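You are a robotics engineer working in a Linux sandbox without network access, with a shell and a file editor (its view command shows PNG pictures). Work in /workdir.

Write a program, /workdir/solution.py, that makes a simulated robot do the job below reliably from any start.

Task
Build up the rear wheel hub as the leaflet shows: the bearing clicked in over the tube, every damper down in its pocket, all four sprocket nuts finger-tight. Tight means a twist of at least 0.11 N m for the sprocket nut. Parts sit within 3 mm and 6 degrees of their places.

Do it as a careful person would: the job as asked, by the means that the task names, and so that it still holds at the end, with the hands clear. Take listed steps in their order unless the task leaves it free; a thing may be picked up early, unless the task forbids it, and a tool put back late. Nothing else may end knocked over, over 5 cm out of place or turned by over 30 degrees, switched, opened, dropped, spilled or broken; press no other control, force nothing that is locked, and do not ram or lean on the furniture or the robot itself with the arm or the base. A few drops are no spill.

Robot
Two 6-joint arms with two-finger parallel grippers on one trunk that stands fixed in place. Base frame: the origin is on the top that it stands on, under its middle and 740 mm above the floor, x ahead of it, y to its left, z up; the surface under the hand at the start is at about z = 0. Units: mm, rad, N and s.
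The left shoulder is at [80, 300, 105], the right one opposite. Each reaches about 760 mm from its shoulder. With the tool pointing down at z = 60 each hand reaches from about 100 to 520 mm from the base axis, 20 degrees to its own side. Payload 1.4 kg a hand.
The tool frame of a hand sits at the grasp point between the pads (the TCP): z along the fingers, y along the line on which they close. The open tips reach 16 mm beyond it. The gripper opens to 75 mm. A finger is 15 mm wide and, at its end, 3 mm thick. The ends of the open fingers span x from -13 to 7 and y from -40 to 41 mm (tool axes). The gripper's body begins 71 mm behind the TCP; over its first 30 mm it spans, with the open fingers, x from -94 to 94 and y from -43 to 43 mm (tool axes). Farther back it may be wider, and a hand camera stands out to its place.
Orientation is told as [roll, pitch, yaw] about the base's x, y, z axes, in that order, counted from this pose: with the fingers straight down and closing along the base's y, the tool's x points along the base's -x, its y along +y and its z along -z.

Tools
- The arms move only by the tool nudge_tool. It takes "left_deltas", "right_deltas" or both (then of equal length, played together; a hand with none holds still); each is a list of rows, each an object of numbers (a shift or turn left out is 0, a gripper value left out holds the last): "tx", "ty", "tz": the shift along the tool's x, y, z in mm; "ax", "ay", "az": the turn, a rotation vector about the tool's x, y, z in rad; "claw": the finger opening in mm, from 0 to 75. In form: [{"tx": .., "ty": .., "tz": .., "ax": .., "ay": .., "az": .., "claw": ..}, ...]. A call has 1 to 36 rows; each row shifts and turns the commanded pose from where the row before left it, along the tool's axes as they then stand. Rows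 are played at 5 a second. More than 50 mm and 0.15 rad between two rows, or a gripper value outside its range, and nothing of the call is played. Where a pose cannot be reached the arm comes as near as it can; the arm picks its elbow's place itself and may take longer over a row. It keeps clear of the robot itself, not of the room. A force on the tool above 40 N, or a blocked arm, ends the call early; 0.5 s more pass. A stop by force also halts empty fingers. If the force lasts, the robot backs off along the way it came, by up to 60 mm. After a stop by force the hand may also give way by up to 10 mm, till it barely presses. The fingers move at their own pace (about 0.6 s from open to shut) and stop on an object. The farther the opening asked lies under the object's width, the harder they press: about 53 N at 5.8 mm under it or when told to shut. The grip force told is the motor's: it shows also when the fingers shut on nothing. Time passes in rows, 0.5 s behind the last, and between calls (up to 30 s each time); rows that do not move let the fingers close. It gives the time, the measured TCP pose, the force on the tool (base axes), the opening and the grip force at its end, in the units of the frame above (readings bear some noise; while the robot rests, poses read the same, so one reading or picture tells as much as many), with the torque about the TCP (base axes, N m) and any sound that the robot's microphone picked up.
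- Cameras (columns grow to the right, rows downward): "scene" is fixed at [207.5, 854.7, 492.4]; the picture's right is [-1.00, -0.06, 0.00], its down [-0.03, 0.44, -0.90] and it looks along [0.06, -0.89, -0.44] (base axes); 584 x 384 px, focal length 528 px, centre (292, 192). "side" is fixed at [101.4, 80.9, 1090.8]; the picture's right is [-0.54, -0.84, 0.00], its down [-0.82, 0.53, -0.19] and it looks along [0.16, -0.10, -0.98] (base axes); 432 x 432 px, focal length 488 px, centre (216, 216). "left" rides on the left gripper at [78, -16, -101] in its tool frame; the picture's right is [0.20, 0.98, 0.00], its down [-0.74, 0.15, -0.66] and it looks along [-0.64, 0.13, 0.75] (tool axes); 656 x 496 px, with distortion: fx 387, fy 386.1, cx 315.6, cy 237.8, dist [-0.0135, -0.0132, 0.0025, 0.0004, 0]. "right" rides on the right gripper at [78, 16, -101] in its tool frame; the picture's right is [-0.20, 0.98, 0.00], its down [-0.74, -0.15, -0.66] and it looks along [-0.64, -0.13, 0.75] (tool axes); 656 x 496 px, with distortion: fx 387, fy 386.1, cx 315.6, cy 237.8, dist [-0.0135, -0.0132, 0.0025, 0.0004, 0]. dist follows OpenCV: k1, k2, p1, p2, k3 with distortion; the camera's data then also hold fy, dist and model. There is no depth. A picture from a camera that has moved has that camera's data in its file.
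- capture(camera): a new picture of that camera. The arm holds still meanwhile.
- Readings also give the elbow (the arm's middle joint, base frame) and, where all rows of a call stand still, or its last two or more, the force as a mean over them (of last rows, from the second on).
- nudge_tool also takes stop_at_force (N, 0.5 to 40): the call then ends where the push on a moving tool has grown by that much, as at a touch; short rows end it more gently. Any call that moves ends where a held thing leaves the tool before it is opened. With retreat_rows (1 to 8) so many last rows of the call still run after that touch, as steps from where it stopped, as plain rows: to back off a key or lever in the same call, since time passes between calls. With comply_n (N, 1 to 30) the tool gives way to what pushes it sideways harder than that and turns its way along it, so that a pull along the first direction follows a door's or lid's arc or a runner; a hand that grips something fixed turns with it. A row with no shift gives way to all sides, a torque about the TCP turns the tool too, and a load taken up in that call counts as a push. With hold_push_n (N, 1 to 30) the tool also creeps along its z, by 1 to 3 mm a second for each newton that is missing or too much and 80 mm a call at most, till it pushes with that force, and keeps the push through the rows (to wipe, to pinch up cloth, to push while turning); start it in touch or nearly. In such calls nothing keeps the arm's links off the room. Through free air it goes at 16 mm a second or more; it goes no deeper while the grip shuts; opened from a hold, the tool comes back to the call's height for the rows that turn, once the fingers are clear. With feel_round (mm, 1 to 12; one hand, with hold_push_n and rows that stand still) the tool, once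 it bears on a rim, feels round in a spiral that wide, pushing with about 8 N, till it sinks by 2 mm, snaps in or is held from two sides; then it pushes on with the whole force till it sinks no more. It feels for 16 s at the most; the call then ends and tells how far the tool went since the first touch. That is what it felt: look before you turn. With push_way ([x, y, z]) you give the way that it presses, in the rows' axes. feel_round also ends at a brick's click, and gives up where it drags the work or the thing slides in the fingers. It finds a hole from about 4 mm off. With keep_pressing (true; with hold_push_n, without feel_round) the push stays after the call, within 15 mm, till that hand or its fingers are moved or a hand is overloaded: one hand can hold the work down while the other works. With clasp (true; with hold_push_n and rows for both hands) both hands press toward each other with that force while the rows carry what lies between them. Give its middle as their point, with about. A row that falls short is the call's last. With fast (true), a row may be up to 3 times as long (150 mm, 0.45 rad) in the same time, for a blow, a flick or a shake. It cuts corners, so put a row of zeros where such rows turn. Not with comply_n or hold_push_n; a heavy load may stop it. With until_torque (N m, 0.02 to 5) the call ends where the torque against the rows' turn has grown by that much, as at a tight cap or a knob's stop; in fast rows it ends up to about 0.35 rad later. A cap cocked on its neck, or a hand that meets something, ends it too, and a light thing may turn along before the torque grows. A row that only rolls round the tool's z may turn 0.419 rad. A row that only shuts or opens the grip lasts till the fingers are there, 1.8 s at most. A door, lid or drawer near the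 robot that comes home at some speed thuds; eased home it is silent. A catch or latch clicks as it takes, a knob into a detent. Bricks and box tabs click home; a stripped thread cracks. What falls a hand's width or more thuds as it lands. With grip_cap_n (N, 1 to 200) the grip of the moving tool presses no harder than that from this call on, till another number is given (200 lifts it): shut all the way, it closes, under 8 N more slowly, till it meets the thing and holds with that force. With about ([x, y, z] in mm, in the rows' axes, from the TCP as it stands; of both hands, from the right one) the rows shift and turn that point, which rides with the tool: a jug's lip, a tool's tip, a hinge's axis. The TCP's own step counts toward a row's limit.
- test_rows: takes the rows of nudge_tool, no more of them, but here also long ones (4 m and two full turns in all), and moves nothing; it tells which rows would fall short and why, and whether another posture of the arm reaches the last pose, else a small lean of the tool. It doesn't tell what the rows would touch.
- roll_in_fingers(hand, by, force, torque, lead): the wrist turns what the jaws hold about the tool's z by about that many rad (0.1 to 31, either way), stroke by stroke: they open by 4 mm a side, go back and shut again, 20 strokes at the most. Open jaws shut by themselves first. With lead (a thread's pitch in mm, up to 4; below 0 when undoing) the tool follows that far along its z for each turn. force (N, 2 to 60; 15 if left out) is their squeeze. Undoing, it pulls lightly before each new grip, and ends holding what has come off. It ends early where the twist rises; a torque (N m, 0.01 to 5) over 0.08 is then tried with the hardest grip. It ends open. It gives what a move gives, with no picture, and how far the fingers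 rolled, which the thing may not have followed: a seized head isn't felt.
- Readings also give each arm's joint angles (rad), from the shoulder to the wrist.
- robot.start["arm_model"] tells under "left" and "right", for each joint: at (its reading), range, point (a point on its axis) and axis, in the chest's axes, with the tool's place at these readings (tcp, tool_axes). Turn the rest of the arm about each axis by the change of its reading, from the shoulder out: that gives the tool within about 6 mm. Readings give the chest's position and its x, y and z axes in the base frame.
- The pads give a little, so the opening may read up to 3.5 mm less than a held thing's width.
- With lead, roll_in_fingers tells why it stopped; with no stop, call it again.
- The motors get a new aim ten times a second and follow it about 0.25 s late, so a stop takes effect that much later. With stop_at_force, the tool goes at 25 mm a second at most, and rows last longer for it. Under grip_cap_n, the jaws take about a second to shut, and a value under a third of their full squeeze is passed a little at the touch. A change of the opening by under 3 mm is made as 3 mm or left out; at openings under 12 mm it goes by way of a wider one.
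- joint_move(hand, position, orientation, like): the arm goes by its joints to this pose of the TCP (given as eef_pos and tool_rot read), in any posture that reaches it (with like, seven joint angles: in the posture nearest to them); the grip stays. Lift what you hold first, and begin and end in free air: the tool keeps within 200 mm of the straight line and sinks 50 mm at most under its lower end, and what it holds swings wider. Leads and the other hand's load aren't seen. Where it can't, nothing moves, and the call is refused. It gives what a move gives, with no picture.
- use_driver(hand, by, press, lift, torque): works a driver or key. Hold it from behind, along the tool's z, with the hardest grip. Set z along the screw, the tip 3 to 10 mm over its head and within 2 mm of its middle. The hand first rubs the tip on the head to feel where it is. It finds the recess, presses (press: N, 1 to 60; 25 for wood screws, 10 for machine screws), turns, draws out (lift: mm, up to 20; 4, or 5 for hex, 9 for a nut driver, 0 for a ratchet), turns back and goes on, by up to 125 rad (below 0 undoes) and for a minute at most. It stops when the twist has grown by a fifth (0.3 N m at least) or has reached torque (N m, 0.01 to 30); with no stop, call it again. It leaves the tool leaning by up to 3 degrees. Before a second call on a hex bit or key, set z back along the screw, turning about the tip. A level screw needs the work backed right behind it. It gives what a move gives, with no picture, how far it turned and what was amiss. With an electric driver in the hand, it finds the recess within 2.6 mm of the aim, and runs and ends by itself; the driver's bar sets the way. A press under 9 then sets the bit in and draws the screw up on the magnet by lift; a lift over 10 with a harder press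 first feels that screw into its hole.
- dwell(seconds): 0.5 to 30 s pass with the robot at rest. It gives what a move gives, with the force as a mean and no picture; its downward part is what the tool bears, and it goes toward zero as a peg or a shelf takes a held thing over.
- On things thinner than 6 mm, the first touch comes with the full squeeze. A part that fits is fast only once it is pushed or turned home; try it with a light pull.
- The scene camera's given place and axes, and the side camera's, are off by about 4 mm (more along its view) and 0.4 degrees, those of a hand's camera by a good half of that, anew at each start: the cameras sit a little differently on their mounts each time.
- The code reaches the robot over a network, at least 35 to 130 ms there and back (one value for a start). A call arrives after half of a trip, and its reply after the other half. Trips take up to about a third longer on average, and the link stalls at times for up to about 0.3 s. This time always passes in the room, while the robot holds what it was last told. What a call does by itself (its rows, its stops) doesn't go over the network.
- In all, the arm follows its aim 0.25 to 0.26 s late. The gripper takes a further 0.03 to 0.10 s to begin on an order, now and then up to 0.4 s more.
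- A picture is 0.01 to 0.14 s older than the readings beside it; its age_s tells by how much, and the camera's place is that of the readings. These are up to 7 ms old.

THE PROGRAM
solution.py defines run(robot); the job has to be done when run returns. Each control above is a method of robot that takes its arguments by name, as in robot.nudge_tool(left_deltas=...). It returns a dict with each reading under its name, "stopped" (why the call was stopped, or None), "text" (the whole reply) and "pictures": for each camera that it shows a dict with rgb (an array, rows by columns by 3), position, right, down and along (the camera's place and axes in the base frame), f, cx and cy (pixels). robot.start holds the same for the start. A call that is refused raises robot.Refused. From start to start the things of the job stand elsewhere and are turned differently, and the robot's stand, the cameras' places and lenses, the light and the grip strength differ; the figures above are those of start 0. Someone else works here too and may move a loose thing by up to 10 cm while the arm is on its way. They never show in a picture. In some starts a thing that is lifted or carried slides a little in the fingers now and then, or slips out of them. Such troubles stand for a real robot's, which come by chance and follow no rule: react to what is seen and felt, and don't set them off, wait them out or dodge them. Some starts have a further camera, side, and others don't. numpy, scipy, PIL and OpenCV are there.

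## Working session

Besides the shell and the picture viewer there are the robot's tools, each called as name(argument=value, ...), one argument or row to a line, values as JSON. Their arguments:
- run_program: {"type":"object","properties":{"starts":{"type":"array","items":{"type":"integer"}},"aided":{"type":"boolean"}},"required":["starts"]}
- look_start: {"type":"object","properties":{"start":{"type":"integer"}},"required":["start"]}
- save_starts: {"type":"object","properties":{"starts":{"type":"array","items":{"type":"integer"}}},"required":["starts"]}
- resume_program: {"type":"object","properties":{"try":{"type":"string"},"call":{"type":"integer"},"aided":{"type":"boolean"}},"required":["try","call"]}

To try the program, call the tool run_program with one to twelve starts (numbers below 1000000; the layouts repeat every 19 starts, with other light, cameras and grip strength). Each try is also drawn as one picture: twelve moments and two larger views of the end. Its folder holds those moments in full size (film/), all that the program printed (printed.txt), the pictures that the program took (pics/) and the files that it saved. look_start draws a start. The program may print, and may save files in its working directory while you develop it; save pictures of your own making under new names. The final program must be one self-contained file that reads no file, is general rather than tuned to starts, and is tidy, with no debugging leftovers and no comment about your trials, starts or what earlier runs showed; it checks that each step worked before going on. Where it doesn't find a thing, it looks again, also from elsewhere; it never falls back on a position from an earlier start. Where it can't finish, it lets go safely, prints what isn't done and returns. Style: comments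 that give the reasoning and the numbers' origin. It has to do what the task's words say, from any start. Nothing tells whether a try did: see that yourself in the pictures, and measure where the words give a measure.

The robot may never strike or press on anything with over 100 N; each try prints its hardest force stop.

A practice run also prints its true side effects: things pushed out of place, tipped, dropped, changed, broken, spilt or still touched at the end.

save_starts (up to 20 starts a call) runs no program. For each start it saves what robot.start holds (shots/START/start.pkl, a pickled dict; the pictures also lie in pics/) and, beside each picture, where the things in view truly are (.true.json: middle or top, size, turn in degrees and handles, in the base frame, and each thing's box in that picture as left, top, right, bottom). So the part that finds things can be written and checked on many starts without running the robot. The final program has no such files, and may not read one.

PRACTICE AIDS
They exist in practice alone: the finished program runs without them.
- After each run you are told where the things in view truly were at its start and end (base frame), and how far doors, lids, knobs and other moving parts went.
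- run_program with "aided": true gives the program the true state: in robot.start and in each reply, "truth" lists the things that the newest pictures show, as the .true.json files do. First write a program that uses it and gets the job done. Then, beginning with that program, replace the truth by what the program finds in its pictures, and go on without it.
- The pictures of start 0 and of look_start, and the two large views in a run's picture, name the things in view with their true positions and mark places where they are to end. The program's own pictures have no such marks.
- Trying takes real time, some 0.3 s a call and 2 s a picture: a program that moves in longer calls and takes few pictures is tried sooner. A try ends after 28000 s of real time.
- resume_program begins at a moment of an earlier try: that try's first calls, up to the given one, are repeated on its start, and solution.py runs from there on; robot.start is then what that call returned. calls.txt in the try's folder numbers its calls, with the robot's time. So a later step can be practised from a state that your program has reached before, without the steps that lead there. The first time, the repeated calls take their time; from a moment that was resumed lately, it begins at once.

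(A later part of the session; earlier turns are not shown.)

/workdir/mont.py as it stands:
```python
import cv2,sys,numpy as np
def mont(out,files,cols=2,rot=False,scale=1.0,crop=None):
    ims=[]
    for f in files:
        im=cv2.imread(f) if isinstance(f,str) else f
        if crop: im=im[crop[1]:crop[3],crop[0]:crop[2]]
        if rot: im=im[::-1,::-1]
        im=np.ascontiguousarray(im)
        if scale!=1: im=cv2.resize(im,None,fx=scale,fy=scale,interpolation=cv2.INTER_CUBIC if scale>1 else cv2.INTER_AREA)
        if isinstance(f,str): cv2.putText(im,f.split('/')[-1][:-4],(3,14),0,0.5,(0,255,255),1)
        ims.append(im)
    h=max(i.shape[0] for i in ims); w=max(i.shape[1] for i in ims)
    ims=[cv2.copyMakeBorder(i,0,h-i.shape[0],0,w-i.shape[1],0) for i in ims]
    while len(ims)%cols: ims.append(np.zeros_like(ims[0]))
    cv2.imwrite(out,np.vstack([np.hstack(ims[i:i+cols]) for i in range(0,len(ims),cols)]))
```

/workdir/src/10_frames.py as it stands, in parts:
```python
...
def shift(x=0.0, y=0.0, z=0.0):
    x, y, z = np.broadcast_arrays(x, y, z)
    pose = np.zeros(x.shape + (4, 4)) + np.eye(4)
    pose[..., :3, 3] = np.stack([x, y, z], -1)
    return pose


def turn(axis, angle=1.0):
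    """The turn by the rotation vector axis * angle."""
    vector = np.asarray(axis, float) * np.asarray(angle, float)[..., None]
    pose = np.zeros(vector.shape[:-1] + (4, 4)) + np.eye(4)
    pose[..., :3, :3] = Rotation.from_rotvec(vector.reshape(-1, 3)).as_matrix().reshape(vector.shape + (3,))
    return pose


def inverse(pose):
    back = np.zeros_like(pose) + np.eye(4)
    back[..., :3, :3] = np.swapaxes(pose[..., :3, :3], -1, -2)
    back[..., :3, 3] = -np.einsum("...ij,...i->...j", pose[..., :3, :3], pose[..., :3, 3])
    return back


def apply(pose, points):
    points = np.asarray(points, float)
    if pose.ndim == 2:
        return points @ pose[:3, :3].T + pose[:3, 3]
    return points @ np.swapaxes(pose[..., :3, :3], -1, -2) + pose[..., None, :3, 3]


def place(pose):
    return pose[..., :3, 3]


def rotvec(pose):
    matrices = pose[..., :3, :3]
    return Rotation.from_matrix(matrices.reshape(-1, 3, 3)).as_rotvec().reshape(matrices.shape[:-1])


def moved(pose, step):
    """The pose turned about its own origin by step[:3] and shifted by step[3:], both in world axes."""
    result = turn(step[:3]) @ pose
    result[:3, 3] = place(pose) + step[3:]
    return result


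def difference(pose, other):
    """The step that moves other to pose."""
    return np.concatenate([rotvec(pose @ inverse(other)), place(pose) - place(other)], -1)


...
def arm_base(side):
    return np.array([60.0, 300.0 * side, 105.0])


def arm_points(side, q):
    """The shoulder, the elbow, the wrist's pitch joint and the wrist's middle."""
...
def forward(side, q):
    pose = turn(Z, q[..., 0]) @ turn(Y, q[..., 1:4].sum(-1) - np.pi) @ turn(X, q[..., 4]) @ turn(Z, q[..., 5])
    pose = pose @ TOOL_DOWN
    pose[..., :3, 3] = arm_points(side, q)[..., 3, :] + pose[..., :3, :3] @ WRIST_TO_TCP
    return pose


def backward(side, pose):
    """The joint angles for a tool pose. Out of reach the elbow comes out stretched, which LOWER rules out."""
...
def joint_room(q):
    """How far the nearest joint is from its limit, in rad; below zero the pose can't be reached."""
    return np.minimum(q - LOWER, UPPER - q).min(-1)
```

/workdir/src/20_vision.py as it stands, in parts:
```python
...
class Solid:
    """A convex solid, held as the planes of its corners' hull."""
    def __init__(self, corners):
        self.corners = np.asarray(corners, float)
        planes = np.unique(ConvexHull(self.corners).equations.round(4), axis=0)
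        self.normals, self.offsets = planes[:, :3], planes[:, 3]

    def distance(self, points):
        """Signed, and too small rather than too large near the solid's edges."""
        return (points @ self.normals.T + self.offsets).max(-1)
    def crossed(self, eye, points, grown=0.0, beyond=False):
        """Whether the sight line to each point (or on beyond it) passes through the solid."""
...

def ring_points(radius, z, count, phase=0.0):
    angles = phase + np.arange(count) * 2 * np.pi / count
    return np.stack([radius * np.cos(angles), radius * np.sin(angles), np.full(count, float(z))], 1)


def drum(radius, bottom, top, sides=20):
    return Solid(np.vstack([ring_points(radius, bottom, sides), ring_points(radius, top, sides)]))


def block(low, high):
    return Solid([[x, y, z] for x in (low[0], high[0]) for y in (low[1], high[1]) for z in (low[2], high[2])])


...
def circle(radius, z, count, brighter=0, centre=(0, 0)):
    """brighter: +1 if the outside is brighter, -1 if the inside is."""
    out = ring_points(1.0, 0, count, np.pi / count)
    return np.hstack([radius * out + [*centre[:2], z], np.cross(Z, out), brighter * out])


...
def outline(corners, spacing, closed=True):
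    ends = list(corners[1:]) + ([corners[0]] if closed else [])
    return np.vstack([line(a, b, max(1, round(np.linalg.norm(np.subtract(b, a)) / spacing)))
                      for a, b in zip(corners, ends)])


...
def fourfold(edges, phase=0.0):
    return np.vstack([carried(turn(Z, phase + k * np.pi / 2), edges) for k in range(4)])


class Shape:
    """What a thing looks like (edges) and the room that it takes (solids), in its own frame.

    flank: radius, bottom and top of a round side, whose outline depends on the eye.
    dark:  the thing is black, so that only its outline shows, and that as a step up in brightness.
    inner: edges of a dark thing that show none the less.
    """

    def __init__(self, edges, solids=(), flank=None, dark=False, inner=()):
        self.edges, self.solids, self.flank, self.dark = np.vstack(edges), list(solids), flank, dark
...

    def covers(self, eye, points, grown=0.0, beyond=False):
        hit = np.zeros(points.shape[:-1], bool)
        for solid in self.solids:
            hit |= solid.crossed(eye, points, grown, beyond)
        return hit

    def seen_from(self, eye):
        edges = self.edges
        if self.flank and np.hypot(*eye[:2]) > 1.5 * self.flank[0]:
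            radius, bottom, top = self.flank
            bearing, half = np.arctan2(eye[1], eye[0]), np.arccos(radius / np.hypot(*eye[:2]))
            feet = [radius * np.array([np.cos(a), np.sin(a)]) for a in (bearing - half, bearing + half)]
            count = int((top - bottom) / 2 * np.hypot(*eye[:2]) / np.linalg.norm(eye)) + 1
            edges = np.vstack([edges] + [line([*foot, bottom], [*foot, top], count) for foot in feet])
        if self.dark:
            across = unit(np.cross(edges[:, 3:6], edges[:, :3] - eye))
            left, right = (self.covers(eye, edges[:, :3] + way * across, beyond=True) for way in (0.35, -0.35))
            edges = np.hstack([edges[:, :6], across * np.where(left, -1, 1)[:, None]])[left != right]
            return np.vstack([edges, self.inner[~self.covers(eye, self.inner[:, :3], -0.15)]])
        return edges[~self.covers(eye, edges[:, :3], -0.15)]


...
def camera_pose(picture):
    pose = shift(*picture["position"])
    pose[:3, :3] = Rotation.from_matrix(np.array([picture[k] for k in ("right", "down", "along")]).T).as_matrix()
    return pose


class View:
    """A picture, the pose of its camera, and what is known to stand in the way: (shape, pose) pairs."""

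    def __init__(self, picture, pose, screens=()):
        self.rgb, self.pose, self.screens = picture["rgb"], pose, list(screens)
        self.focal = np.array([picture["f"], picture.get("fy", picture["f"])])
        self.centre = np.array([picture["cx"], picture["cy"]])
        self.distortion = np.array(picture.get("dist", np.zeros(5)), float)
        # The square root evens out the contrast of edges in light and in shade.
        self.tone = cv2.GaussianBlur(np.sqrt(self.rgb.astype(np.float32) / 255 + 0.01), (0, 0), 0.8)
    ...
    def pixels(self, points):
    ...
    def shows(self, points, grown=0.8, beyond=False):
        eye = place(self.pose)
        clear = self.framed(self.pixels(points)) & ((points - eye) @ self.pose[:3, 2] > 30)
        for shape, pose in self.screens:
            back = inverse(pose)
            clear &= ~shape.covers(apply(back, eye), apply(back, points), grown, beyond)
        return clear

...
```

View /workdir/v/a.png

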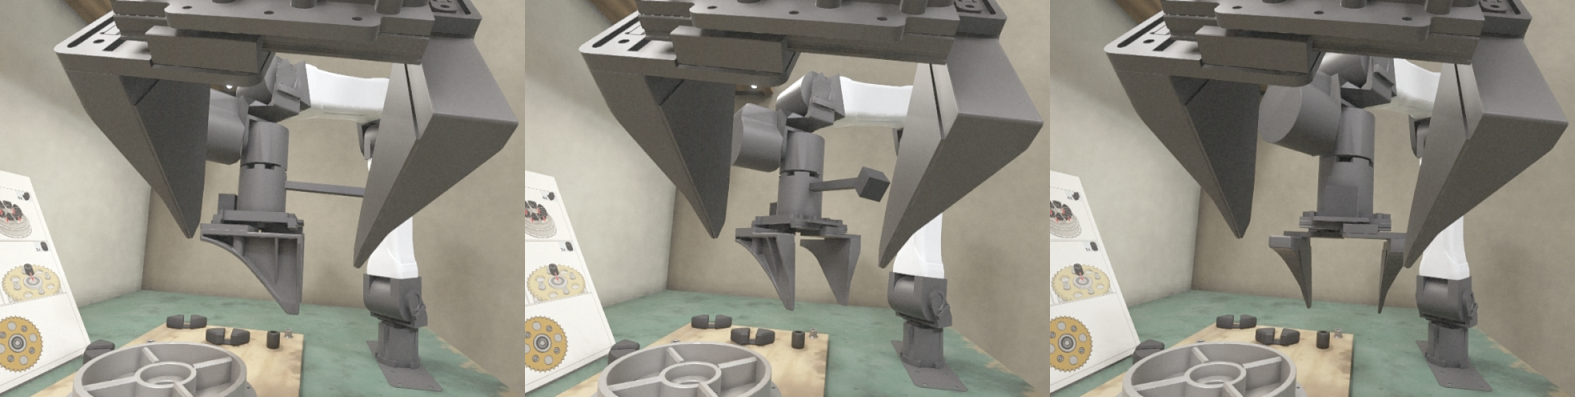

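```bash
cd /workdir; python3 - <<'E'
import re
s=open('src/20_vision.py').read()
s=s.replace('''        self.normals, self.offsets = planes[:, :3], planes[:, 3]
''','''        self.normals, self.offsets = planes[:, :3], planes[:, 3]
        self.middle = (self.corners.min(0) + self.corners.max(0)) / 2
        self.radius = np.linalg.norm(self.corners - self.middle, axis=1).max()
''')
s=s.replace('''    def covers(self, eye, points, grown=0.0, beyond=False):
        hit = np.zeros(points.shape[:-1], bool)
        for solid in self.solids:
            hit |= solid.crossed(eye, points, grown, beyond)
        return hit

''','')
s=s.replace('''def ring_points(''','''def covers(solids, eye, points, grown=0.0, beyond=False):
    hit = np.zeros(points.shape[:-1], bool)
    for solid in solids:
        hit |= solid.crossed(eye, points, grown, beyond)
    return hit


def ring_points(''')
s=s.replace('self.covers(eye,','covers(self.solids, eye,')
s=s.replace('''def drum(radius, bottom, top, sides=20):
    return Solid(np.vstack([ring_points(radius, bottom, sides), ring_points(radius, top, sides)]))
''','''def drum(radius, bottom, top, sides=20, centre=(0, 0)):
    return Solid(np.vstack([ring_points(radius, bottom, sides), ring_points(radius, top, sides)]) + [*centre[:2], 0])
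''')
s=s.replace('''        for shape, pose in self.screens:
            back = inverse(pose)
            clear &= ~shape.covers(apply(back, eye), apply(back, points), grown, beyond)''','''        for solids, pose in self.screens:
            back = inverse(pose)
            clear &= ~covers(solids, apply(back, eye), apply(back, points), grown, beyond)''')
s=s.replace('(shape, pose) pairs','(solids, pose) pairs')
s=s.replace('"""What a thing looks like (edges) and the room that it takes (solids), in its own frame.','"""What a thing looks like, in its own frame: its edges, and the solids that hide some of them.')
open('src/20_vision.py','w').write(s)
E
cat > src/30_things.py <<'E'
# ---------------------------------------------------------------- the hand's form
# In the tool frame, measured in pictures of the fingers. Each finger is a fin: its front edge (on the
# camera's side) is straight, its back slants away toward -x.

TIP = 16.0
OPEN = 75.0
FINGER_FRONT = 7.5
FINGER_Z = np.array([16.0, 11.0, 0.0, -15.0, -30.0, -45.0, -55.0, -62.0])
FINGER_BACK = np.array([-6.0, -10.0, -19.0, -29.5, -40.5, -62.0, -88.0, -94.0])
FINGER_THICK = np.array([2.7, 3.2, 5.1, 8.8, 15.0, 21.4, 26.0, 28.0])


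def finger_slice(z, spacing=1e3):
    """Points on the inner and outer face of the +y finger, shut."""
    back, thick = (np.interp(-z, -FINGER_Z, values) for values in (FINGER_BACK, FINGER_THICK))
    xs = np.linspace(back, FINGER_FRONT, int((FINGER_FRONT - back) / spacing) + 2)
    return [[x, y, z] for x in xs for y in (0, thick)]


def both_fingers(points, opening):
    points = np.add(points, [0, opening / 2, 0])
    return [points, points * [1, -1, 1]]


def finger_solids(opening):
    pieces = [sum((finger_slice(z) for z in levels), []) for levels in (FINGER_Z[:3], FINGER_Z[2:5], FINGER_Z[4:])]
    return [Solid(points) for piece in pieces for points in both_fingers(piece, opening)]


FINGER_POINTS = sum((finger_slice(z, 5 + (TIP - z) / 5) for z in (16, 12, 7, 1, -6, -15, -25, -36, -47, -60)), [])


def hand_points(side, opening):
    """Points on the fingers, the gripper's body and the camera, for telling how near they come to things."""
    body = [[x, y, z] for x in np.linspace(-94, 5, 4) for y in (-43, 0, 43) for z in (-66, -101)]
    camera = [[x, y - 16 * side, z] for x, z in ((62, -108), (86, -86), (106, -110), (84, -132)) for y in (-19, 19)]
    return np.vstack(both_fingers(FINGER_POINTS, opening) + [body, camera, [[40, 0, -112]]])


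def finger_shape():
    """The outline of the open fingers as their own camera sees it."""
    edges = []
    for way in (-1, 1):
        back = [[x, way * OPEN / 2, z] for x, z in ((-10.18, 11), (-19.24, 0), (-29.6, -15), (-40.56, -30))]
        front = [[7.06, way * (OPEN / 2 + y), z] for y, z in ((2.96, 12), (4.76, 2), (6.84, -10), (13.81, -27), (21.41, -45))]
        edges += [line(a, b, 8, (-1, 0, 1)) for a, b in zip(back, back[1:])]
        edges += [line(a, b, 8, (0, way, 0)) for a, b in zip(front, front[1:])]
        edges.append(line([6, way * (OPEN / 2 + 0.6), 17.24], [6, way * (OPEN / 2 + 1.4), 17.24], 4, Z))
    return Shape(edges)


# ---------------------------------------------------------------- the things
# Sizes in mm, measured in hand camera pictures. Each origin lies in the middle of the underside, but a
# damper's lies on the hub's axis, with its pocket along x.

BOARD_TOP, MAT_TOP = 12.0, 14.0
BOARD_HALF = np.array([135.0, 370.0])
HUB_HEIGHT, BOSS_TOP, SEAT_FLOOR = 70.0, 66.0, 56.3
CARRIER_DISC, CARRIER_BOSS, STUD_TOP, STUD_CIRCLE = 23.15, 35.0, 41.35, 45.0
STUDS = ring_points(STUD_CIRCLE, 0, 4, 45 * DEG)


class Kind:
    """A kind of thing.

    bulk:  the room that it takes.
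    folds: how often it looks the same in a full turn about its z (0: it is round).
    """

    def __init__(self, name, shape, bulk, folds=0):
        self.name, self.shape, self.bulk, self.folds = name, shape, bulk, folds
        self.points = np.vstack([solid.corners for solid in bulk])
        self.middle = (self.points.min(0) + self.points.max(0)) / 2
        self.height = self.points[:, 2].max()


def board_kind():
    corners = [[x * BOARD_HALF[0], y * BOARD_HALF[1], BOARD_TOP] for x, y in ((1, 1), (-1, 1), (-1, -1), (1, -1))]
    return Kind("board", Shape([outline(corners, 12)]), [block([*-BOARD_HALF, 0], [*BOARD_HALF, BOARD_TOP])], 2)


def hub_kind():
    rib = np.vstack([line([26, y, 68.7], [55, y, 68.7], 7) for y in (-1.6, 1.6)])
    edges = [circle(62.0, HUB_HEIGHT, 64), circle(57.1, HUB_HEIGHT, 64), circle(22.74, BOSS_TOP, 32),
             circle(18.87, BOSS_TOP, 28), circle(9.9, SEAT_FLOOR, 14), fourfold(rib, 45 * DEG)]
    return Kind("hub", Shape(edges), [drum(62, 0, HUB_HEIGHT, 32), drum(73, 0, 50, 32)], 4)


def carrier_kind():
    studs = [drum(4, CARRIER_DISC, STUD_TOP, 8, at) for at in STUDS]
    boss = drum(23.5, CARRIER_DISC, CARRIER_BOSS)
    edges = [circle(59.3, CARRIER_DISC, 64), circle(23.46, CARRIER_BOSS, 32), circle(17.74, CARRIER_BOSS + 0.2, 32, 1),
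             circle(11.4, CARRIER_BOSS + 0.2, 12)] + [circle(2.95, STUD_TOP, 8, centre=at) for at in STUDS]
    edges += [line([*at[:2] + way * 4 * X[:2], 26], [*at[:2] + way * 4 * X[:2], 39], 1) for at in STUDS[:0] for way in (-1, 1)]
    bulk = [drum(60, 0, CARRIER_DISC, 32), drum(25, CARRIER_DISC, CARRIER_BOSS)] + studs
    return Kind("carrier", Shape(edges, [boss] + studs), bulk, 4)


def sprocket_kind():
    holes = [circle(11.7, 6, 20, centre=at) for at in ring_points(48.1, 0, 4)] + [circle(4.25, 6, 10, centre=at) for at in STUDS]
    return Kind("sprocket", Shape([circle(25.25, 6, 40)] + holes), [drum(74.5, 0, 6, 32)], 4)


def sleeve_solid(radius, chamfer, height):
    levels = ((radius - 0.6 * chamfer, 0), (radius, chamfer), (radius, height - chamfer), (radius - 0.6 * chamfer, height))
    return Solid(np.vstack([ring_points(r, z, 32) for r, z in levels]))


def tube_kind():
    edges = [circle(r, z, count, brighter) for z in (0, 44) for r, count, brighter in ((9.2, 28, 0), (6.15, 22, 1))]
    return Kind("tube", Shape(edges, [sleeve_solid(9.45, 0.5, 44)], flank=(9.5, 1, 43)), [drum(9.5, 0, 44, 12)])


def collar_kind():
    edges = [circle(r, z, 32) for r, z in ((10.36, 0), (10.85, 0.85), (10.85, 23.15), (10.36, 24))]
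    bores = [circle(6.15, z, 20, 1) for z in (0, 24)]
    shape = Shape(edges, [sleeve_solid(10.85, 0.85, 24)], flank=(10.85, 1, 23), dark=True, inner=bores)
    return Kind("collar", shape, [drum(11, 0, 24, 12)])


def bearing_kind():
    rings = ((18.2, 40, 0), (15.34, 36, 0), (9.06, 24, 0), (6.05, 20, 1))
    edges = [circle(r, z, count, brighter) for z in (0, 12) for r, count, brighter in rings]
    return Kind("bearing", Shape(edges, [drum(18.2, 0, 12, 32)]), [drum(18.5, 0, 12, 16)])


def nut_kind():
    top, foot = ring_points(7.37, 12.8, 6), ring_points(7.37, 1.2, 6)
    edges = [outline(list(top), 1.9), circle(4.15, 12.8, 20, 1), circle(4.15, 0, 20, 1), circle(8.5, 1.2, 24), circle(8.5, 0, 24)]
    solids = [Solid(np.vstack([top, foot])), drum(8.5, 0, 1.2, 16)]
    return Kind("nut", Shape(edges + [line(a, b, 4) for a, b in zip(top, foot)], solids), solids, 6)


def damper_kind():
    """Two rubber blocks, chamfered above and below, and a thin web between their undersides."""

    def level(corners, radius, z):
        inner, end, outer, slot = corners
        arc = np.linspace(np.arctan2(outer[1], outer[0]), np.arctan2(slot[1], slot[0]), 5)
        return np.array([[*inner, z], [*end, z]] + [[radius * np.cos(a), radius * np.sin(a), z] for a in arc])

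    wide = ((23.1, 6.0), (20.76, 16.2), (41.5, 37.0), (55.3, 6.0))
    narrow = ((25.0, 7.6), (23.1, 16.6), (41.4, 35.0), (53.6, 7.6))
    levels = np.array([level(narrow, 54.2, 0), level(wide, 55.6, 3.8), level(wide, 55.6, 16.85), level(narrow, 54.2, 20)])
    edges, inner, solids = [], [], []
    for corners in (levels, levels * [1, -1, 1]):
        rims = [[line(a, b, n) for a, b, n in zip(ring, np.roll(ring, -1, 0), (4, 10, 3, 3, 3, 3, 10))] for ring in corners]
        edges += sum(rims, []) + [line(corners[k, i], corners[k + 1, i], n) for i in (0, 1, 2, 6) for k, n in enumerate((2, 5, 2))]
        inner += rims[3]
        solids.append(Solid(corners.reshape(-1, 3)))
    edges += [line([x, -5, z], [x, 5, z], 5) for x in (27.45, 49.4) for z in (0, 2.45)]
    solids.append(block([27.45, -8, 0], [49.4, 8, 2.45]))
    return Kind("damper", Shape(edges, solids, dark=True, inner=inner), solids, 1)


BOARD, HUB, CARRIER, SPROCKET = board_kind(), hub_kind(), carrier_kind(), sprocket_kind()
TUBE, COLLAR, BEARING, NUT, DAMPER = tube_kind(), collar_kind(), bearing_kind(), nut_kind(), damper_kind()


class Thing:
    def __init__(self, kind, pose):
        self.kind, self.pose = kind, pose

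    @property
    def middle(self):
        return apply(self.pose, self.kind.middle)
E
sed -i '/STUDS\[:0\]/d' src/30_things.py
cat > src/40_arm.py <<'E'
# ---------------------------------------------------------------- the arms
# The readings are some degrees and up to 20 mm off. An arm's errors are modelled as a shift and a turn of
# its base, an offset in each joint, sag under the links' weight, and a shift and a turn of the camera.
# All poses outside this class are true ones, in a frame in which the table is level at z = 0.

ERROR_SPREAD = np.repeat([0.02, 15.0, 0.05, 0.02, 0.006, 2.5], [3, 3, 6, 3, 3, 3])
ROW_SHIFT, ROW_TURN = 40.0, 0.14  # nudge_tool allows 50 mm and 0.15 rad in a row


class Blocked(Exception):
    """A move ended before its goal."""


def step_pose(step):
    return moved(np.eye(4), step)


def weight_moments(q):
    """What the shoulder, the elbow and the wrist bear, in kg m, from rough guesses of the links' masses."""
    wrist = 0.016 + 0.16 * np.sin(q[..., 1:4].sum(-1))
    elbow = wrist + 0.4 * np.sin(q[..., 1] + q[..., 2] - FOREARM_BEND)
    return np.stack([elbow + 0.74 * np.sin(q[..., 1]), elbow, wrist], -1)


class Arm:
    def __init__(self, robot, name):
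        self.robot, self.name, self.side = robot, name, 1 if name == "left" else -1
        self.take(robot.start)
        self.aim, self.trim, self.goal = self.told, np.zeros(6), self.joints
        self.mount = inverse(self.told) @ camera_pose(robot.start["pictures"][name])
        self.fingers = inverse(self.mount)  # the tool's pose in the camera's frame
        self.errors = np.zeros(len(ERROR_SPREAD))
        self.held, self.hold = None, None  # the thing in the fingers, and its pose in the tool's frame

    def take(self, reply):
        self.reply = reply
        self.told = shift(*reply[self.name + "_eef_pos"])
        self.told[:3, :3] = Rotation.from_euler("xyz", reply[self.name + "_tool_rot"]).as_matrix() @ TOOL_DOWN[:3, :3]
        self.joints = backward(self.side, self.told)
        self.opening = reply[self.name + "_gripper_width"]

    # ---- the model

    def footing(self, errors):
        return shift(*arm_base(self.side)) @ step_pose(errors[:6]) @ shift(*-arm_base(self.side))

    @staticmethod
    def slack(q, errors):
        slack = np.zeros_like(q) + errors[6:12]
        slack[..., 1:4] += errors[12:15] * weight_moments(q)
        return slack

    def camera_at(self, q, errors=None):
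        errors = self.errors if errors is None else errors
        return self.footing(errors) @ forward(self.side, q + self.slack(q, errors)) @ step_pose(errors[15:]) @ self.mount

    def tool_at(self, q):
        return self.camera_at(q) @ self.fingers

    def joints_for(self, tool):
        hand = step_pose(self.errors[15:]) @ self.mount @ self.fingers
        true = q = backward(self.side, inverse(self.footing(self.errors)) @ tool @ inverse(hand))
        for _ in range(3):
            q = true - self.slack(q, self.errors)
        # A stretched elbow stands for "out of reach", whatever its offset.
        q[..., 2] = np.where(true[..., 2] < LOWER[2] - 0.05, true[..., 2], q[..., 2])
        return q

    @property
    def tool(self):
        return self.tool_at(self.joints)

    @property
    def wanted(self):
        """The tool pose that the last move was meant to end in."""
        return self.tool_at(self.goal)

    # ---- moving

    def rows_to(self, path):
        poses = np.array([self.aim] + [moved(pose, self.trim) for pose in forward(self.side, path)])
        steps = inverse(poses[:-1]) @ poses[1:]
        values = np.c_[place(steps), rotvec(steps)].tolist()
        return [dict(zip(("tx", "ty", "tz", "ax", "ay", "az"), row)) for row in values], poses[1:]

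    def filled(self, corners, step=ROW_SHIFT):
        """Joint angles from the present goal through the corners, a row apart."""
        path = [self.goal]
        for corner in corners:
            fine = np.linspace(path[-1], corner, 61)
            moves = difference(forward(self.side, fine[1:]), forward(self.side, fine[:-1]))
            size = np.maximum(np.linalg.norm(moves[:, :3], axis=1) / ROW_TURN, np.linalg.norm(moves[:, 3:], axis=1) / step)
            along = np.r_[0, np.cumsum(size + 1e-9)]
            marks = np.linspace(0, along[-1], int(along[-1]) + 2)[1:]
            path += list(np.stack([np.interp(marks, along, joint) for joint in fine.T], 1))
        return np.array(path[1:])

    def play(self, path, claws=None, **options):
        """Plays one row for each set of joint angles. claws maps row numbers to openings."""
        rows, poses = self.rows_to(path)
        for number, claw in (claws or {}).items():
            rows[number]["claw"] = float(np.clip(claw, 0, OPEN))
        for first in range(0, len(rows), 36):
            self.take(self.robot.nudge_tool(**{self.name + "_deltas": rows[first:first + 36]}, **options))
            last = min(first + 36, len(rows)) - 1
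            self.aim, self.goal = poses[last], path[last]
            if self.reply["stopped"] or "out of reach" in self.reply["text"]:
                self.anchor()
                raise Blocked(self.reply["stopped"] or "the %s hand can't get there" % self.name)

    def anchor(self):
        """After a stop, the robot's command lies about where the tool is."""
        self.aim, self.trim, self.goal = self.told, np.zeros(6), self.joints

    def can_play(self, path):
        """Asks the robot, which knows its own body better than the room's model does."""
        rows = self.rows_to(path)[0]
        return "every row is in reach" in self.robot.test_rows(**{self.name + "_deltas": rows})["text"]

    def line(self, tool, step=15.0):
        """Joint angles along the straight way from the wanted pose to another."""
        start = self.wanted
        move = difference(tool, start)
        count = int(max(np.linalg.norm(move[:3]) / (0.9 * ROW_TURN), np.linalg.norm(move[3:]) / step)) + 1
        return self.joints_for(np.array([moved(start, move * (k + 1) / count) for k in range(count)]))

    def glide(self, tool, step=15.0, **options):
        self.play(self.line(tool, step), **options)

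    def set_claw(self, opening, **options):
        self.play(np.array([self.goal] * 2), {0: opening}, **options)

    def settle(self, within=0.45):
        """Trims the command until the tool is where it is wanted. The joints stick by up to a millimetre."""
        for _ in range(4):
            error = difference(forward(self.side, self.goal), self.told)
            if np.linalg.norm(error[3:5]) < within and abs(error[5]) < 2 * within:
                return
            self.trim = self.trim + 0.7 * error
            self.play(self.goal[None])

    def look(self):
        picture = self.robot.capture(camera=self.name)["pictures"][self.name]
        self.told = camera_pose(picture) @ inverse(self.mount)
        self.joints = backward(self.side, self.told)
        return HandView(self, picture)


class HandView(View):
    def __init__(self, arm, picture):
        super().__init__(picture, None)
        self.arm, self.joints, self.finger_solids = arm, arm.joints, finger_solids(arm.opening)
        self.behind([])

    def behind(self, things):
        """Brings the camera's pose up to date, and counts the fingers and these things as in the way."""
        self.pose = self.arm.camera_at(self.joints)
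        self.tool = self.pose @ self.arm.fingers
        self.screens = [(self.finger_solids, self.tool)] + [(thing.kind.bulk, thing.pose) for thing in things]
        return self


class Calibration:
    """Both arms' errors, from sightings of things that stand level at a known height."""

    def __init__(self, arms):
        self.arms, self.sightings = arms, []

    def add(self, view, landmark, fit, blur=1.0):
        # What the model leaves unexplained: about 0.1 degrees and 0.4 mm at the tool, times blur.
        lever = np.eye(6)
        lever[3:, :3] = np.cross(np.eye(3), place(fit.pose) - place(view.tool)).T
        noise = lever @ np.diag(np.repeat([0.1 * DEG * blur, 0.4 * blur], 3) ** 2) @ lever.T
        weight = np.linalg.solve(np.eye(6) + fit.information @ noise, fit.information)
        root = np.linalg.cholesky((weight + weight.T) / 2 + 1e-8 * np.eye(6)).T
        self.sightings.append((view.arm, view.joints, landmark, inverse(view.pose) @ fit.pose, root))

    def solve(self):
        """Also shifts and turns the landmarks on their levels. Returns each sighting's misfit."""
        arms, joints, marks, seen, roots = zip(*self.sightings)
        joints, seen, roots = np.array(joints), np.array(seen), np.array(roots)
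        landmarks, count = list(dict.fromkeys(marks)), len(ERROR_SPREAD)
        which, starts = np.array([landmarks.index(mark) for mark in marks]), np.array([mark.pose for mark in landmarks])
        owned = [np.array([owner is arm for owner in arms]) for arm in self.arms]
        spread = np.r_[ERROR_SPREAD, ERROR_SPREAD, np.tile([50.0, 50.0, 0.5], len(landmarks))]

        def landmark_poses(values):
            x, y, yaw = values[2 * count:].reshape(-1, 3).T
            return shift(x, y) @ starts @ turn(Z, yaw)

        def misfits(values):
            cameras = np.zeros_like(seen)
            for k, (arm, own) in enumerate(zip(self.arms, owned)):
                if own.any():
                    cameras[own] = arm.camera_at(joints[own], values[k * count:(k + 1) * count])
            return np.einsum("nij,nj->ni", roots, difference(cameras @ seen, landmark_poses(values)[which]))

        values = np.r_[self.arms[0].errors, self.arms[1].errors, np.zeros(3 * len(landmarks))]
        for _ in range(6):
            errors = misfits(values)
            rates = np.stack([(misfits(values + 1e-3 * step) - errors) / 1e-3 for step in np.diag(spread)], -1)
            # Cauchy weights, so that a false sighting or a thing that was moved does no harm.
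            sizes = (errors ** 2).sum(1)
            weights = 1 / np.sqrt(1 + sizes / max(12.0, np.median(sizes)))
            rates, errors = (rates * weights[:, None, None]).reshape(-1, len(values)), (errors * weights[:, None]).ravel()
            values -= spread * np.linalg.solve(rates.T @ rates + np.eye(len(values)), rates.T @ errors + values / spread)
        for k, arm in enumerate(self.arms):
            arm.errors = values[k * count:(k + 1) * count]
        for landmark, pose in zip(landmarks, landmark_poses(values)):
            landmark.pose = pose
        return np.linalg.norm(misfits(values), axis=1)
E
cat > sv.py <<'E'
from lib import *
class Rb: start=pickle.load(open('shots/0/start.pkl','rb'))
A=Arm(Rb,'right'); pic=Rb.start['pictures']['right']; v=View(pic,np.eye(4))
gx,gy=np.meshgrid(np.arange(70,531,20.),np.arange(-530,531,20.)); G=np.stack([gx.ravel(),gy.ravel(),0*gx.ravel()+15],1)
G=G[(np.hypot(G[:,0],G[:,1])>75)&(np.hypot(G[:,0]-60,abs(G[:,1])-300)>70)]
mirror=np.array([np.argmin(np.linalg.norm(G-g*[1,-1,1],axis=1)) for g in G])
rng=np.random.default_rng(0)
FS=finger_solids(75); HP=hand_points(-1,75)
def cover(q):
    T=forward(-1,q); P=apply(T,HP); W=arm_points(-1,q)
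    if joint_room(q)<.12 or P[:,2].min()<175 or (P[:,0]-0.72*P[:,2]).max()>400 or np.hypot(P[:,0],P[:,1]).min()<130 or P[:,1].min()<-560 or P[:,1].max()>120 or np.hypot(P[:,0]-60,P[:,1]+300).min()<110: return None
    v.pose=T@A.mount; v.screens=[(FS,T)]
    d=G-place(v.pose); dist=np.linalg.norm(d,axis=1); cosv=-d[:,2]/dist
    px=v.pixels(G); inner=(px>25).all(1)&(px[:,0]<630)&(px[:,1]<360)
    return v.shows(G,4)*inner*np.clip((cosv-.6)/.25,0,1)*np.clip((560-dist)/200,0,1)
def score(C):
    S=np.sum(C,0); S=S+S[mirror]; own=np.sum(C,0)
    return (1-np.exp(-1.2*S)).mean()+.15*(1-np.exp(-.5*own))[(abs(G[:,0]-310)<70)&(G[:,1]>-150)&(G[:,1]<200)].mean()
Q=[];C=[]
while len(Q)<3000:
    q=rng.uniform([-.8,-.8,.8,.9,-1,-2],[1.4,.8,2.2,1.41,1,2]); c=cover(q)
    if c is not None and c.sum()>20: Q.append(q);C.append(c)
N=6; sel=[]
for k in range(N): sel.append(max(range(len(Q)),key=lambda i:score([C[j] for j in sel+[i]])))
qs=[Q[i] for i in sel]; cs=[C[i] for i in sel]; best=score(cs)
for it in range(9000):
    k=it%N; q=qs[k]+rng.normal(0,.07,6); c=cover(q)
    if c is None: continue
    s=score(cs[:k]+[c]+cs[k+1:])
    if s>best: best=s; qs[k]=q; cs[k]=c
print(best)
for q in sorted(qs,key=lambda q:q[0]): T=forward(-1,q)@A.mount; print(q.round(2).tolist(),place(T).round(0),T[:3,2])
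S=np.sum(cs,0); S=S+S[mirror]
for x in np.arange(530,60,-20): print(''.join(str(min(9,int(S[(G[:,0]==x)&(G[:,1]==y)][0]*2))) if ((G[:,0]==x)&(G[:,1]==y)).any() else ' ' for y in np.arange(530,-531,-20)))
E
time python3 sv.py
```

```text
0.9449394154249244
[-0.56, -0.49, 2.02, 1.39, 0.46, -1.65] [ 288. -277.  336.] [-0.1  -0.21 -0.97]
[-0.16, -0.47, 1.94, 1.41, 0.52, -1.88] [ 288. -204.  364.] [-0.09 -0.11 -0.99]
[-0.06, -0.07, 1.71, 1.4, -0.44, 1.85] [ 329. -457.  329.] [ 0.05  0.27 -0.96]
[0.13, -0.31, 2.05, 1.41, -0.64, 1.57] [ 251. -415.  321.] [ 0.11  0.08 -0.99]
[0.52, 0.19, 1.42, 1.36, 0.66, -1.67] [296.  -5. 368.] [ 0.   -0.05 -1.  ]
[0.62, 0.41, 1.14, 1.13, 0.5, -1.76] [335.  66. 363.] [ 0.27 -0.02 -0.96]
222233332221212221000022233332220000122212122233332222
223333444311222332002223333333322200233222113444333322
233444455321122334222333433334333222433221123554444332
334445564431122344433333333333333334443221134465544433
444455544333123344433333333333333334443321333445554444
445555331333313344553353333333353355443313333133555544
455555534222333345555353533335353555543333222435555554
444445344444333335555553355553355555533333444443544444
444442222444433335555753353353357555533334444222244444
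444444422444435555555775344443577555555534444224444444
444444466666754455555773444444377555554457666664444444
444444666677854455757777444444777757554458776666444444
444456677777854445777777766667777777544458777776654444
444554677777754445779777797797777977544457777776455444
455554445577754445577779997799977775544457775544455554
445556444555524444577797799997797775444425555444655544
444533444555311444377755578875557773444113555444335444
444423322231313322337755334433557733223313132223324444
444442342201112222255333366663333552222211102243244444
333333131001102222133335555555533331222201100131333333
333333311000002111133444445544444331111200000113333333
2223333310    11111234444444444443211111    0133333222
122222221      112222444433334444222211      122222221
111222222      11022233332  23333222011      222222111
real	0m27.759s
user	0m27.693s
sys	0m0.124s
```

```bash
cd /workdir; sed -i 's/or np.hypot(P\[:,0\]-60,P\[:,1\]+300).min()<110/or np.hypot(P[:,0]-60,P[:,1]+300).min()<75/; s/(1-np.exp(-1.2\*S)).mean()+/(wt*(1-np.exp(-1.5*S))).mean()+/; s/^FS=/wt=np.where(G[:,0]<250,1.5,1)*np.where(abs(G[:,1])>470,.3,1)*np.where(G[:,0]<85,.3,1)\nFS=/; s/range(9000)/range(14000)/' sv.py; python3 sv.py
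```

```text
1.0492183231146182
[-0.35, -0.55, 2.02, 1.41, 0.46, -1.76] [ 274. -233.  347.] [-0.07 -0.2  -0.98]
[-0.1, -0.2, 1.76, 1.4, -0.42, 1.86] [ 293. -463.  345.] [ 0.14  0.28 -0.95]
[0.06, -0.33, 1.89, 1.41, 0.46, -1.03] [ 193. -160.  325.] [ 0.39 -0.2  -0.9 ]
[0.12, -0.46, 1.98, 1.41, -0.45, 1.93] [ 266. -415.  338.] [ 0.06  0.27 -0.96]
[0.64, 0.39, 1.14, 1.12, 0.47, -1.77] [326.  69. 369.] [ 0.3  -0.03 -0.95]
[0.71, 0.24, 1.29, 1.32, 0.45, -1.88] [277.  61. 363.] [ 0.09 -0.18 -0.98]
111112222221111222111222333333222111222111122222211111
111113333322211222223333333333333322222112223333311111
111233444222331233323333333333333323332133222444332111
122244442333343332333442434434244333233343333244442221
222244333344455223333454444444454333322554443333442222
112245333344424443333464644446464333344424443333542211
222244555564446564333544666666445333465644465555442222
222444444345554555553555577775555355555455543444444222
222444444533555557555777753357777555755555335444444222
222444444557555557755775533335577557755555755444444222
222444444577777457776775534435577677754777775444444222
224444445777777577778777734437777877775777777544444422
224444556665777555779977555555779977555777566655444422
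224455556665557555777777577775777777555755566655554422
224453334665555345777775577775577777543555566433354422
244443333444445324577797555555797775423544444333344442
244444111444443324577755533335557775423344444111444442
244444211124633224577753331133357775422336421112444442
044444421134433244445333333333333544442334431124444440
133333311332223244435335333333533534442322233113333331
133333311122222233333453333333354333332222221113333331
1333333311    22333344333333333344333322    1133333331
001111131      011222223333333322222110      131111100
000011110      01122022222  22222022110      011110000
```

```bash
cd /workdir; df -h . | tail -1; cat > t1.py <<'E'
exec(open('sv.py').read().split('Q=[];C=[]')[0])
near=(G[:,0]<230)&(G[:,0]>100)&(G[:,1]<-190)&(G[:,1]>-400)
best=(0,None)
for it in range(14000):
    q=rng.uniform([-.8,-1.2,.8,.9,-1,-2],[1.4,.8,2.6,1.41,1,2]) if it<9000 else best[1]+rng.normal(0,.05,6)
    c=cover(q)
    if c is not None and c[near].mean()>best[0]: best=(c[near].mean(),q)
q=best[1]; T=forward(-1,q)@A.mount; print(best[0],q.round(2).tolist(),place(T).round(0),T[:3,2])
for q in ([-.5,-.45,1.95,1.4,0,0],[-.35,-.6,1.9,1.4,0,0],[0,.43,1.27,1.44,0,0]):
    q=np.array(q); P=apply(forward(-1,q),HP); print(P.min(0),P.max(0),arm_points(-1,q))
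E
python3 t1.py
mkdir -p dev; cat > dev/record.py <<'E'


# ---- development only: records every call and reply
import pickle as _pickle, sys as _sys, time as _time, traceback as _traceback
_run = run
class _Recorder:
    def __init__(s, robot):
        s.robot, s.Refused, s.start = robot, robot.Refused, robot.start
        s.file = open('calls.pkl', 'wb'); s.n = 0; s.dump('start', {}, robot.start)
    def dump(s, name, kw, r):
        if isinstance(r, dict) and r.get('pictures'):
            r = dict(r, pictures={k: dict(p, rgb=cv2.imencode('.png', p['rgb'])[1]) for k, p in r['pictures'].items() if k in ('left', 'right')})
        _pickle.dump((name, kw, r), s.file); s.file.flush()
    def __getattr__(s, name):
        def call(**kw):
            s.n += 1
            try: r = getattr(s.robot, name)(**kw)
            except s.Refused as e:
                s.dump(name, kw, 'REFUSED ' + str(e)); raise
            s.dump(name, kw, r); return r
        return call
def run(robot):
    global note
    rec = _Recorder(robot); log = open('log.txt', 'w'); t0 = _time.time()
    np.set_printoptions(suppress=True, linewidth=200, precision=2)
    def note(*a): print('[%d %ds]' % (rec.n, _time.time() - t0), *a, file=log, flush=True)
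    try: _run(rec)
    except Exception:
        note(_traceback.format_exc()); print(_traceback.format_exc()[-700:])
    note('end')
E
cat > build.py <<'E'
import glob,sys,re
parts=[open(f).read().rstrip('\n') for f in sorted(glob.glob('/workdir/src/[0-9]*.py'))]
s='\n\n\n'.join(parts)+'\n'
if 'final' in sys.argv:
    s=re.sub(r'(?m)^ *note\(.*\)\n','',s)
else:
    for f in sys.argv[1:]: s+='\n\n'+open(f).read()
    s+=open('/workdir/dev/record.py').read()
open('/workdir/solution.py','w').write(s)
compile(s,'solution.py','exec')
E
```

```text
/dev/vda        252G  1.7G   80G   3% /
0.8676973993960887 [-0.0, -0.74, 1.97, 1.41, 0.17, -1.19] [ 142. -170.  319.] [ 0.52 -0.51 -0.69]
[  85.63 -469.8   158.73] [ 297.65 -284.07  296.61] [[  77.55 -309.59  105.  ]
 [ -23.22 -254.54  342.72]
 [ 187.52 -369.66  419.91]
 [ 203.08 -378.16  347.96]]
[  69.33 -433.57  192.52] [ 281.09 -270.9   341.68] [[  78.79 -306.86  105.  ]
 [ -61.24 -255.74  322.89]
 [ 145.44 -331.19  446.25]
 [ 175.19 -342.05  379.25]]
[ 290.95 -364.93  116.53] [ 491.02 -235.07  264.4 ] [[  80.   -300.    105.  ]
 [ 190.05 -300.    344.97]
 [ 440.74 -300.    372.91]
 [ 440.86 -300.    298.81]]
```

```bash
cd /workdir; cat > dev/collect.py <<'E'
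SURVEY = np.array([[-0.1, -0.2, 1.76, 1.4, -0.42, 1.86], [0.12, -0.46, 1.98, 1.41, -0.45, 1.93],
                   [0.06, -0.33, 1.89, 1.41, 0.46, -1.03], [0.64, 0.39, 1.14, 1.12, 0.47, -1.77], [0.71, 0.24, 1.29, 1.32, 0.45, -1.88],
                   [0.0, -0.74, 1.97, 1.41, 0.17, -1.19], [-0.35, -0.55, 2.02, 1.41, 0.46, -1.76]])
PARK = np.array([-0.35, -0.55, 1.9, 1.4, 0, 0])
def run(robot):
    L, R = Arm(robot, 'left'), Arm(robot, 'right')
    own = lambda A, q: q * [-A.side, 1, 1, 1, -A.side, -A.side]
    L.play(L.filled([own(L, PARK)]))
    for A in (R, L):
        for q in SURVEY:
            try: A.play(A.filled([own(A, q)]))
            except Blocked as e: note(q, e, A.reply['text'][-200:])
            A.look()
        A.play(A.filled([own(A, PARK)]))
E
python3 build.py dev/collect.py
```

```text
(no output)
```

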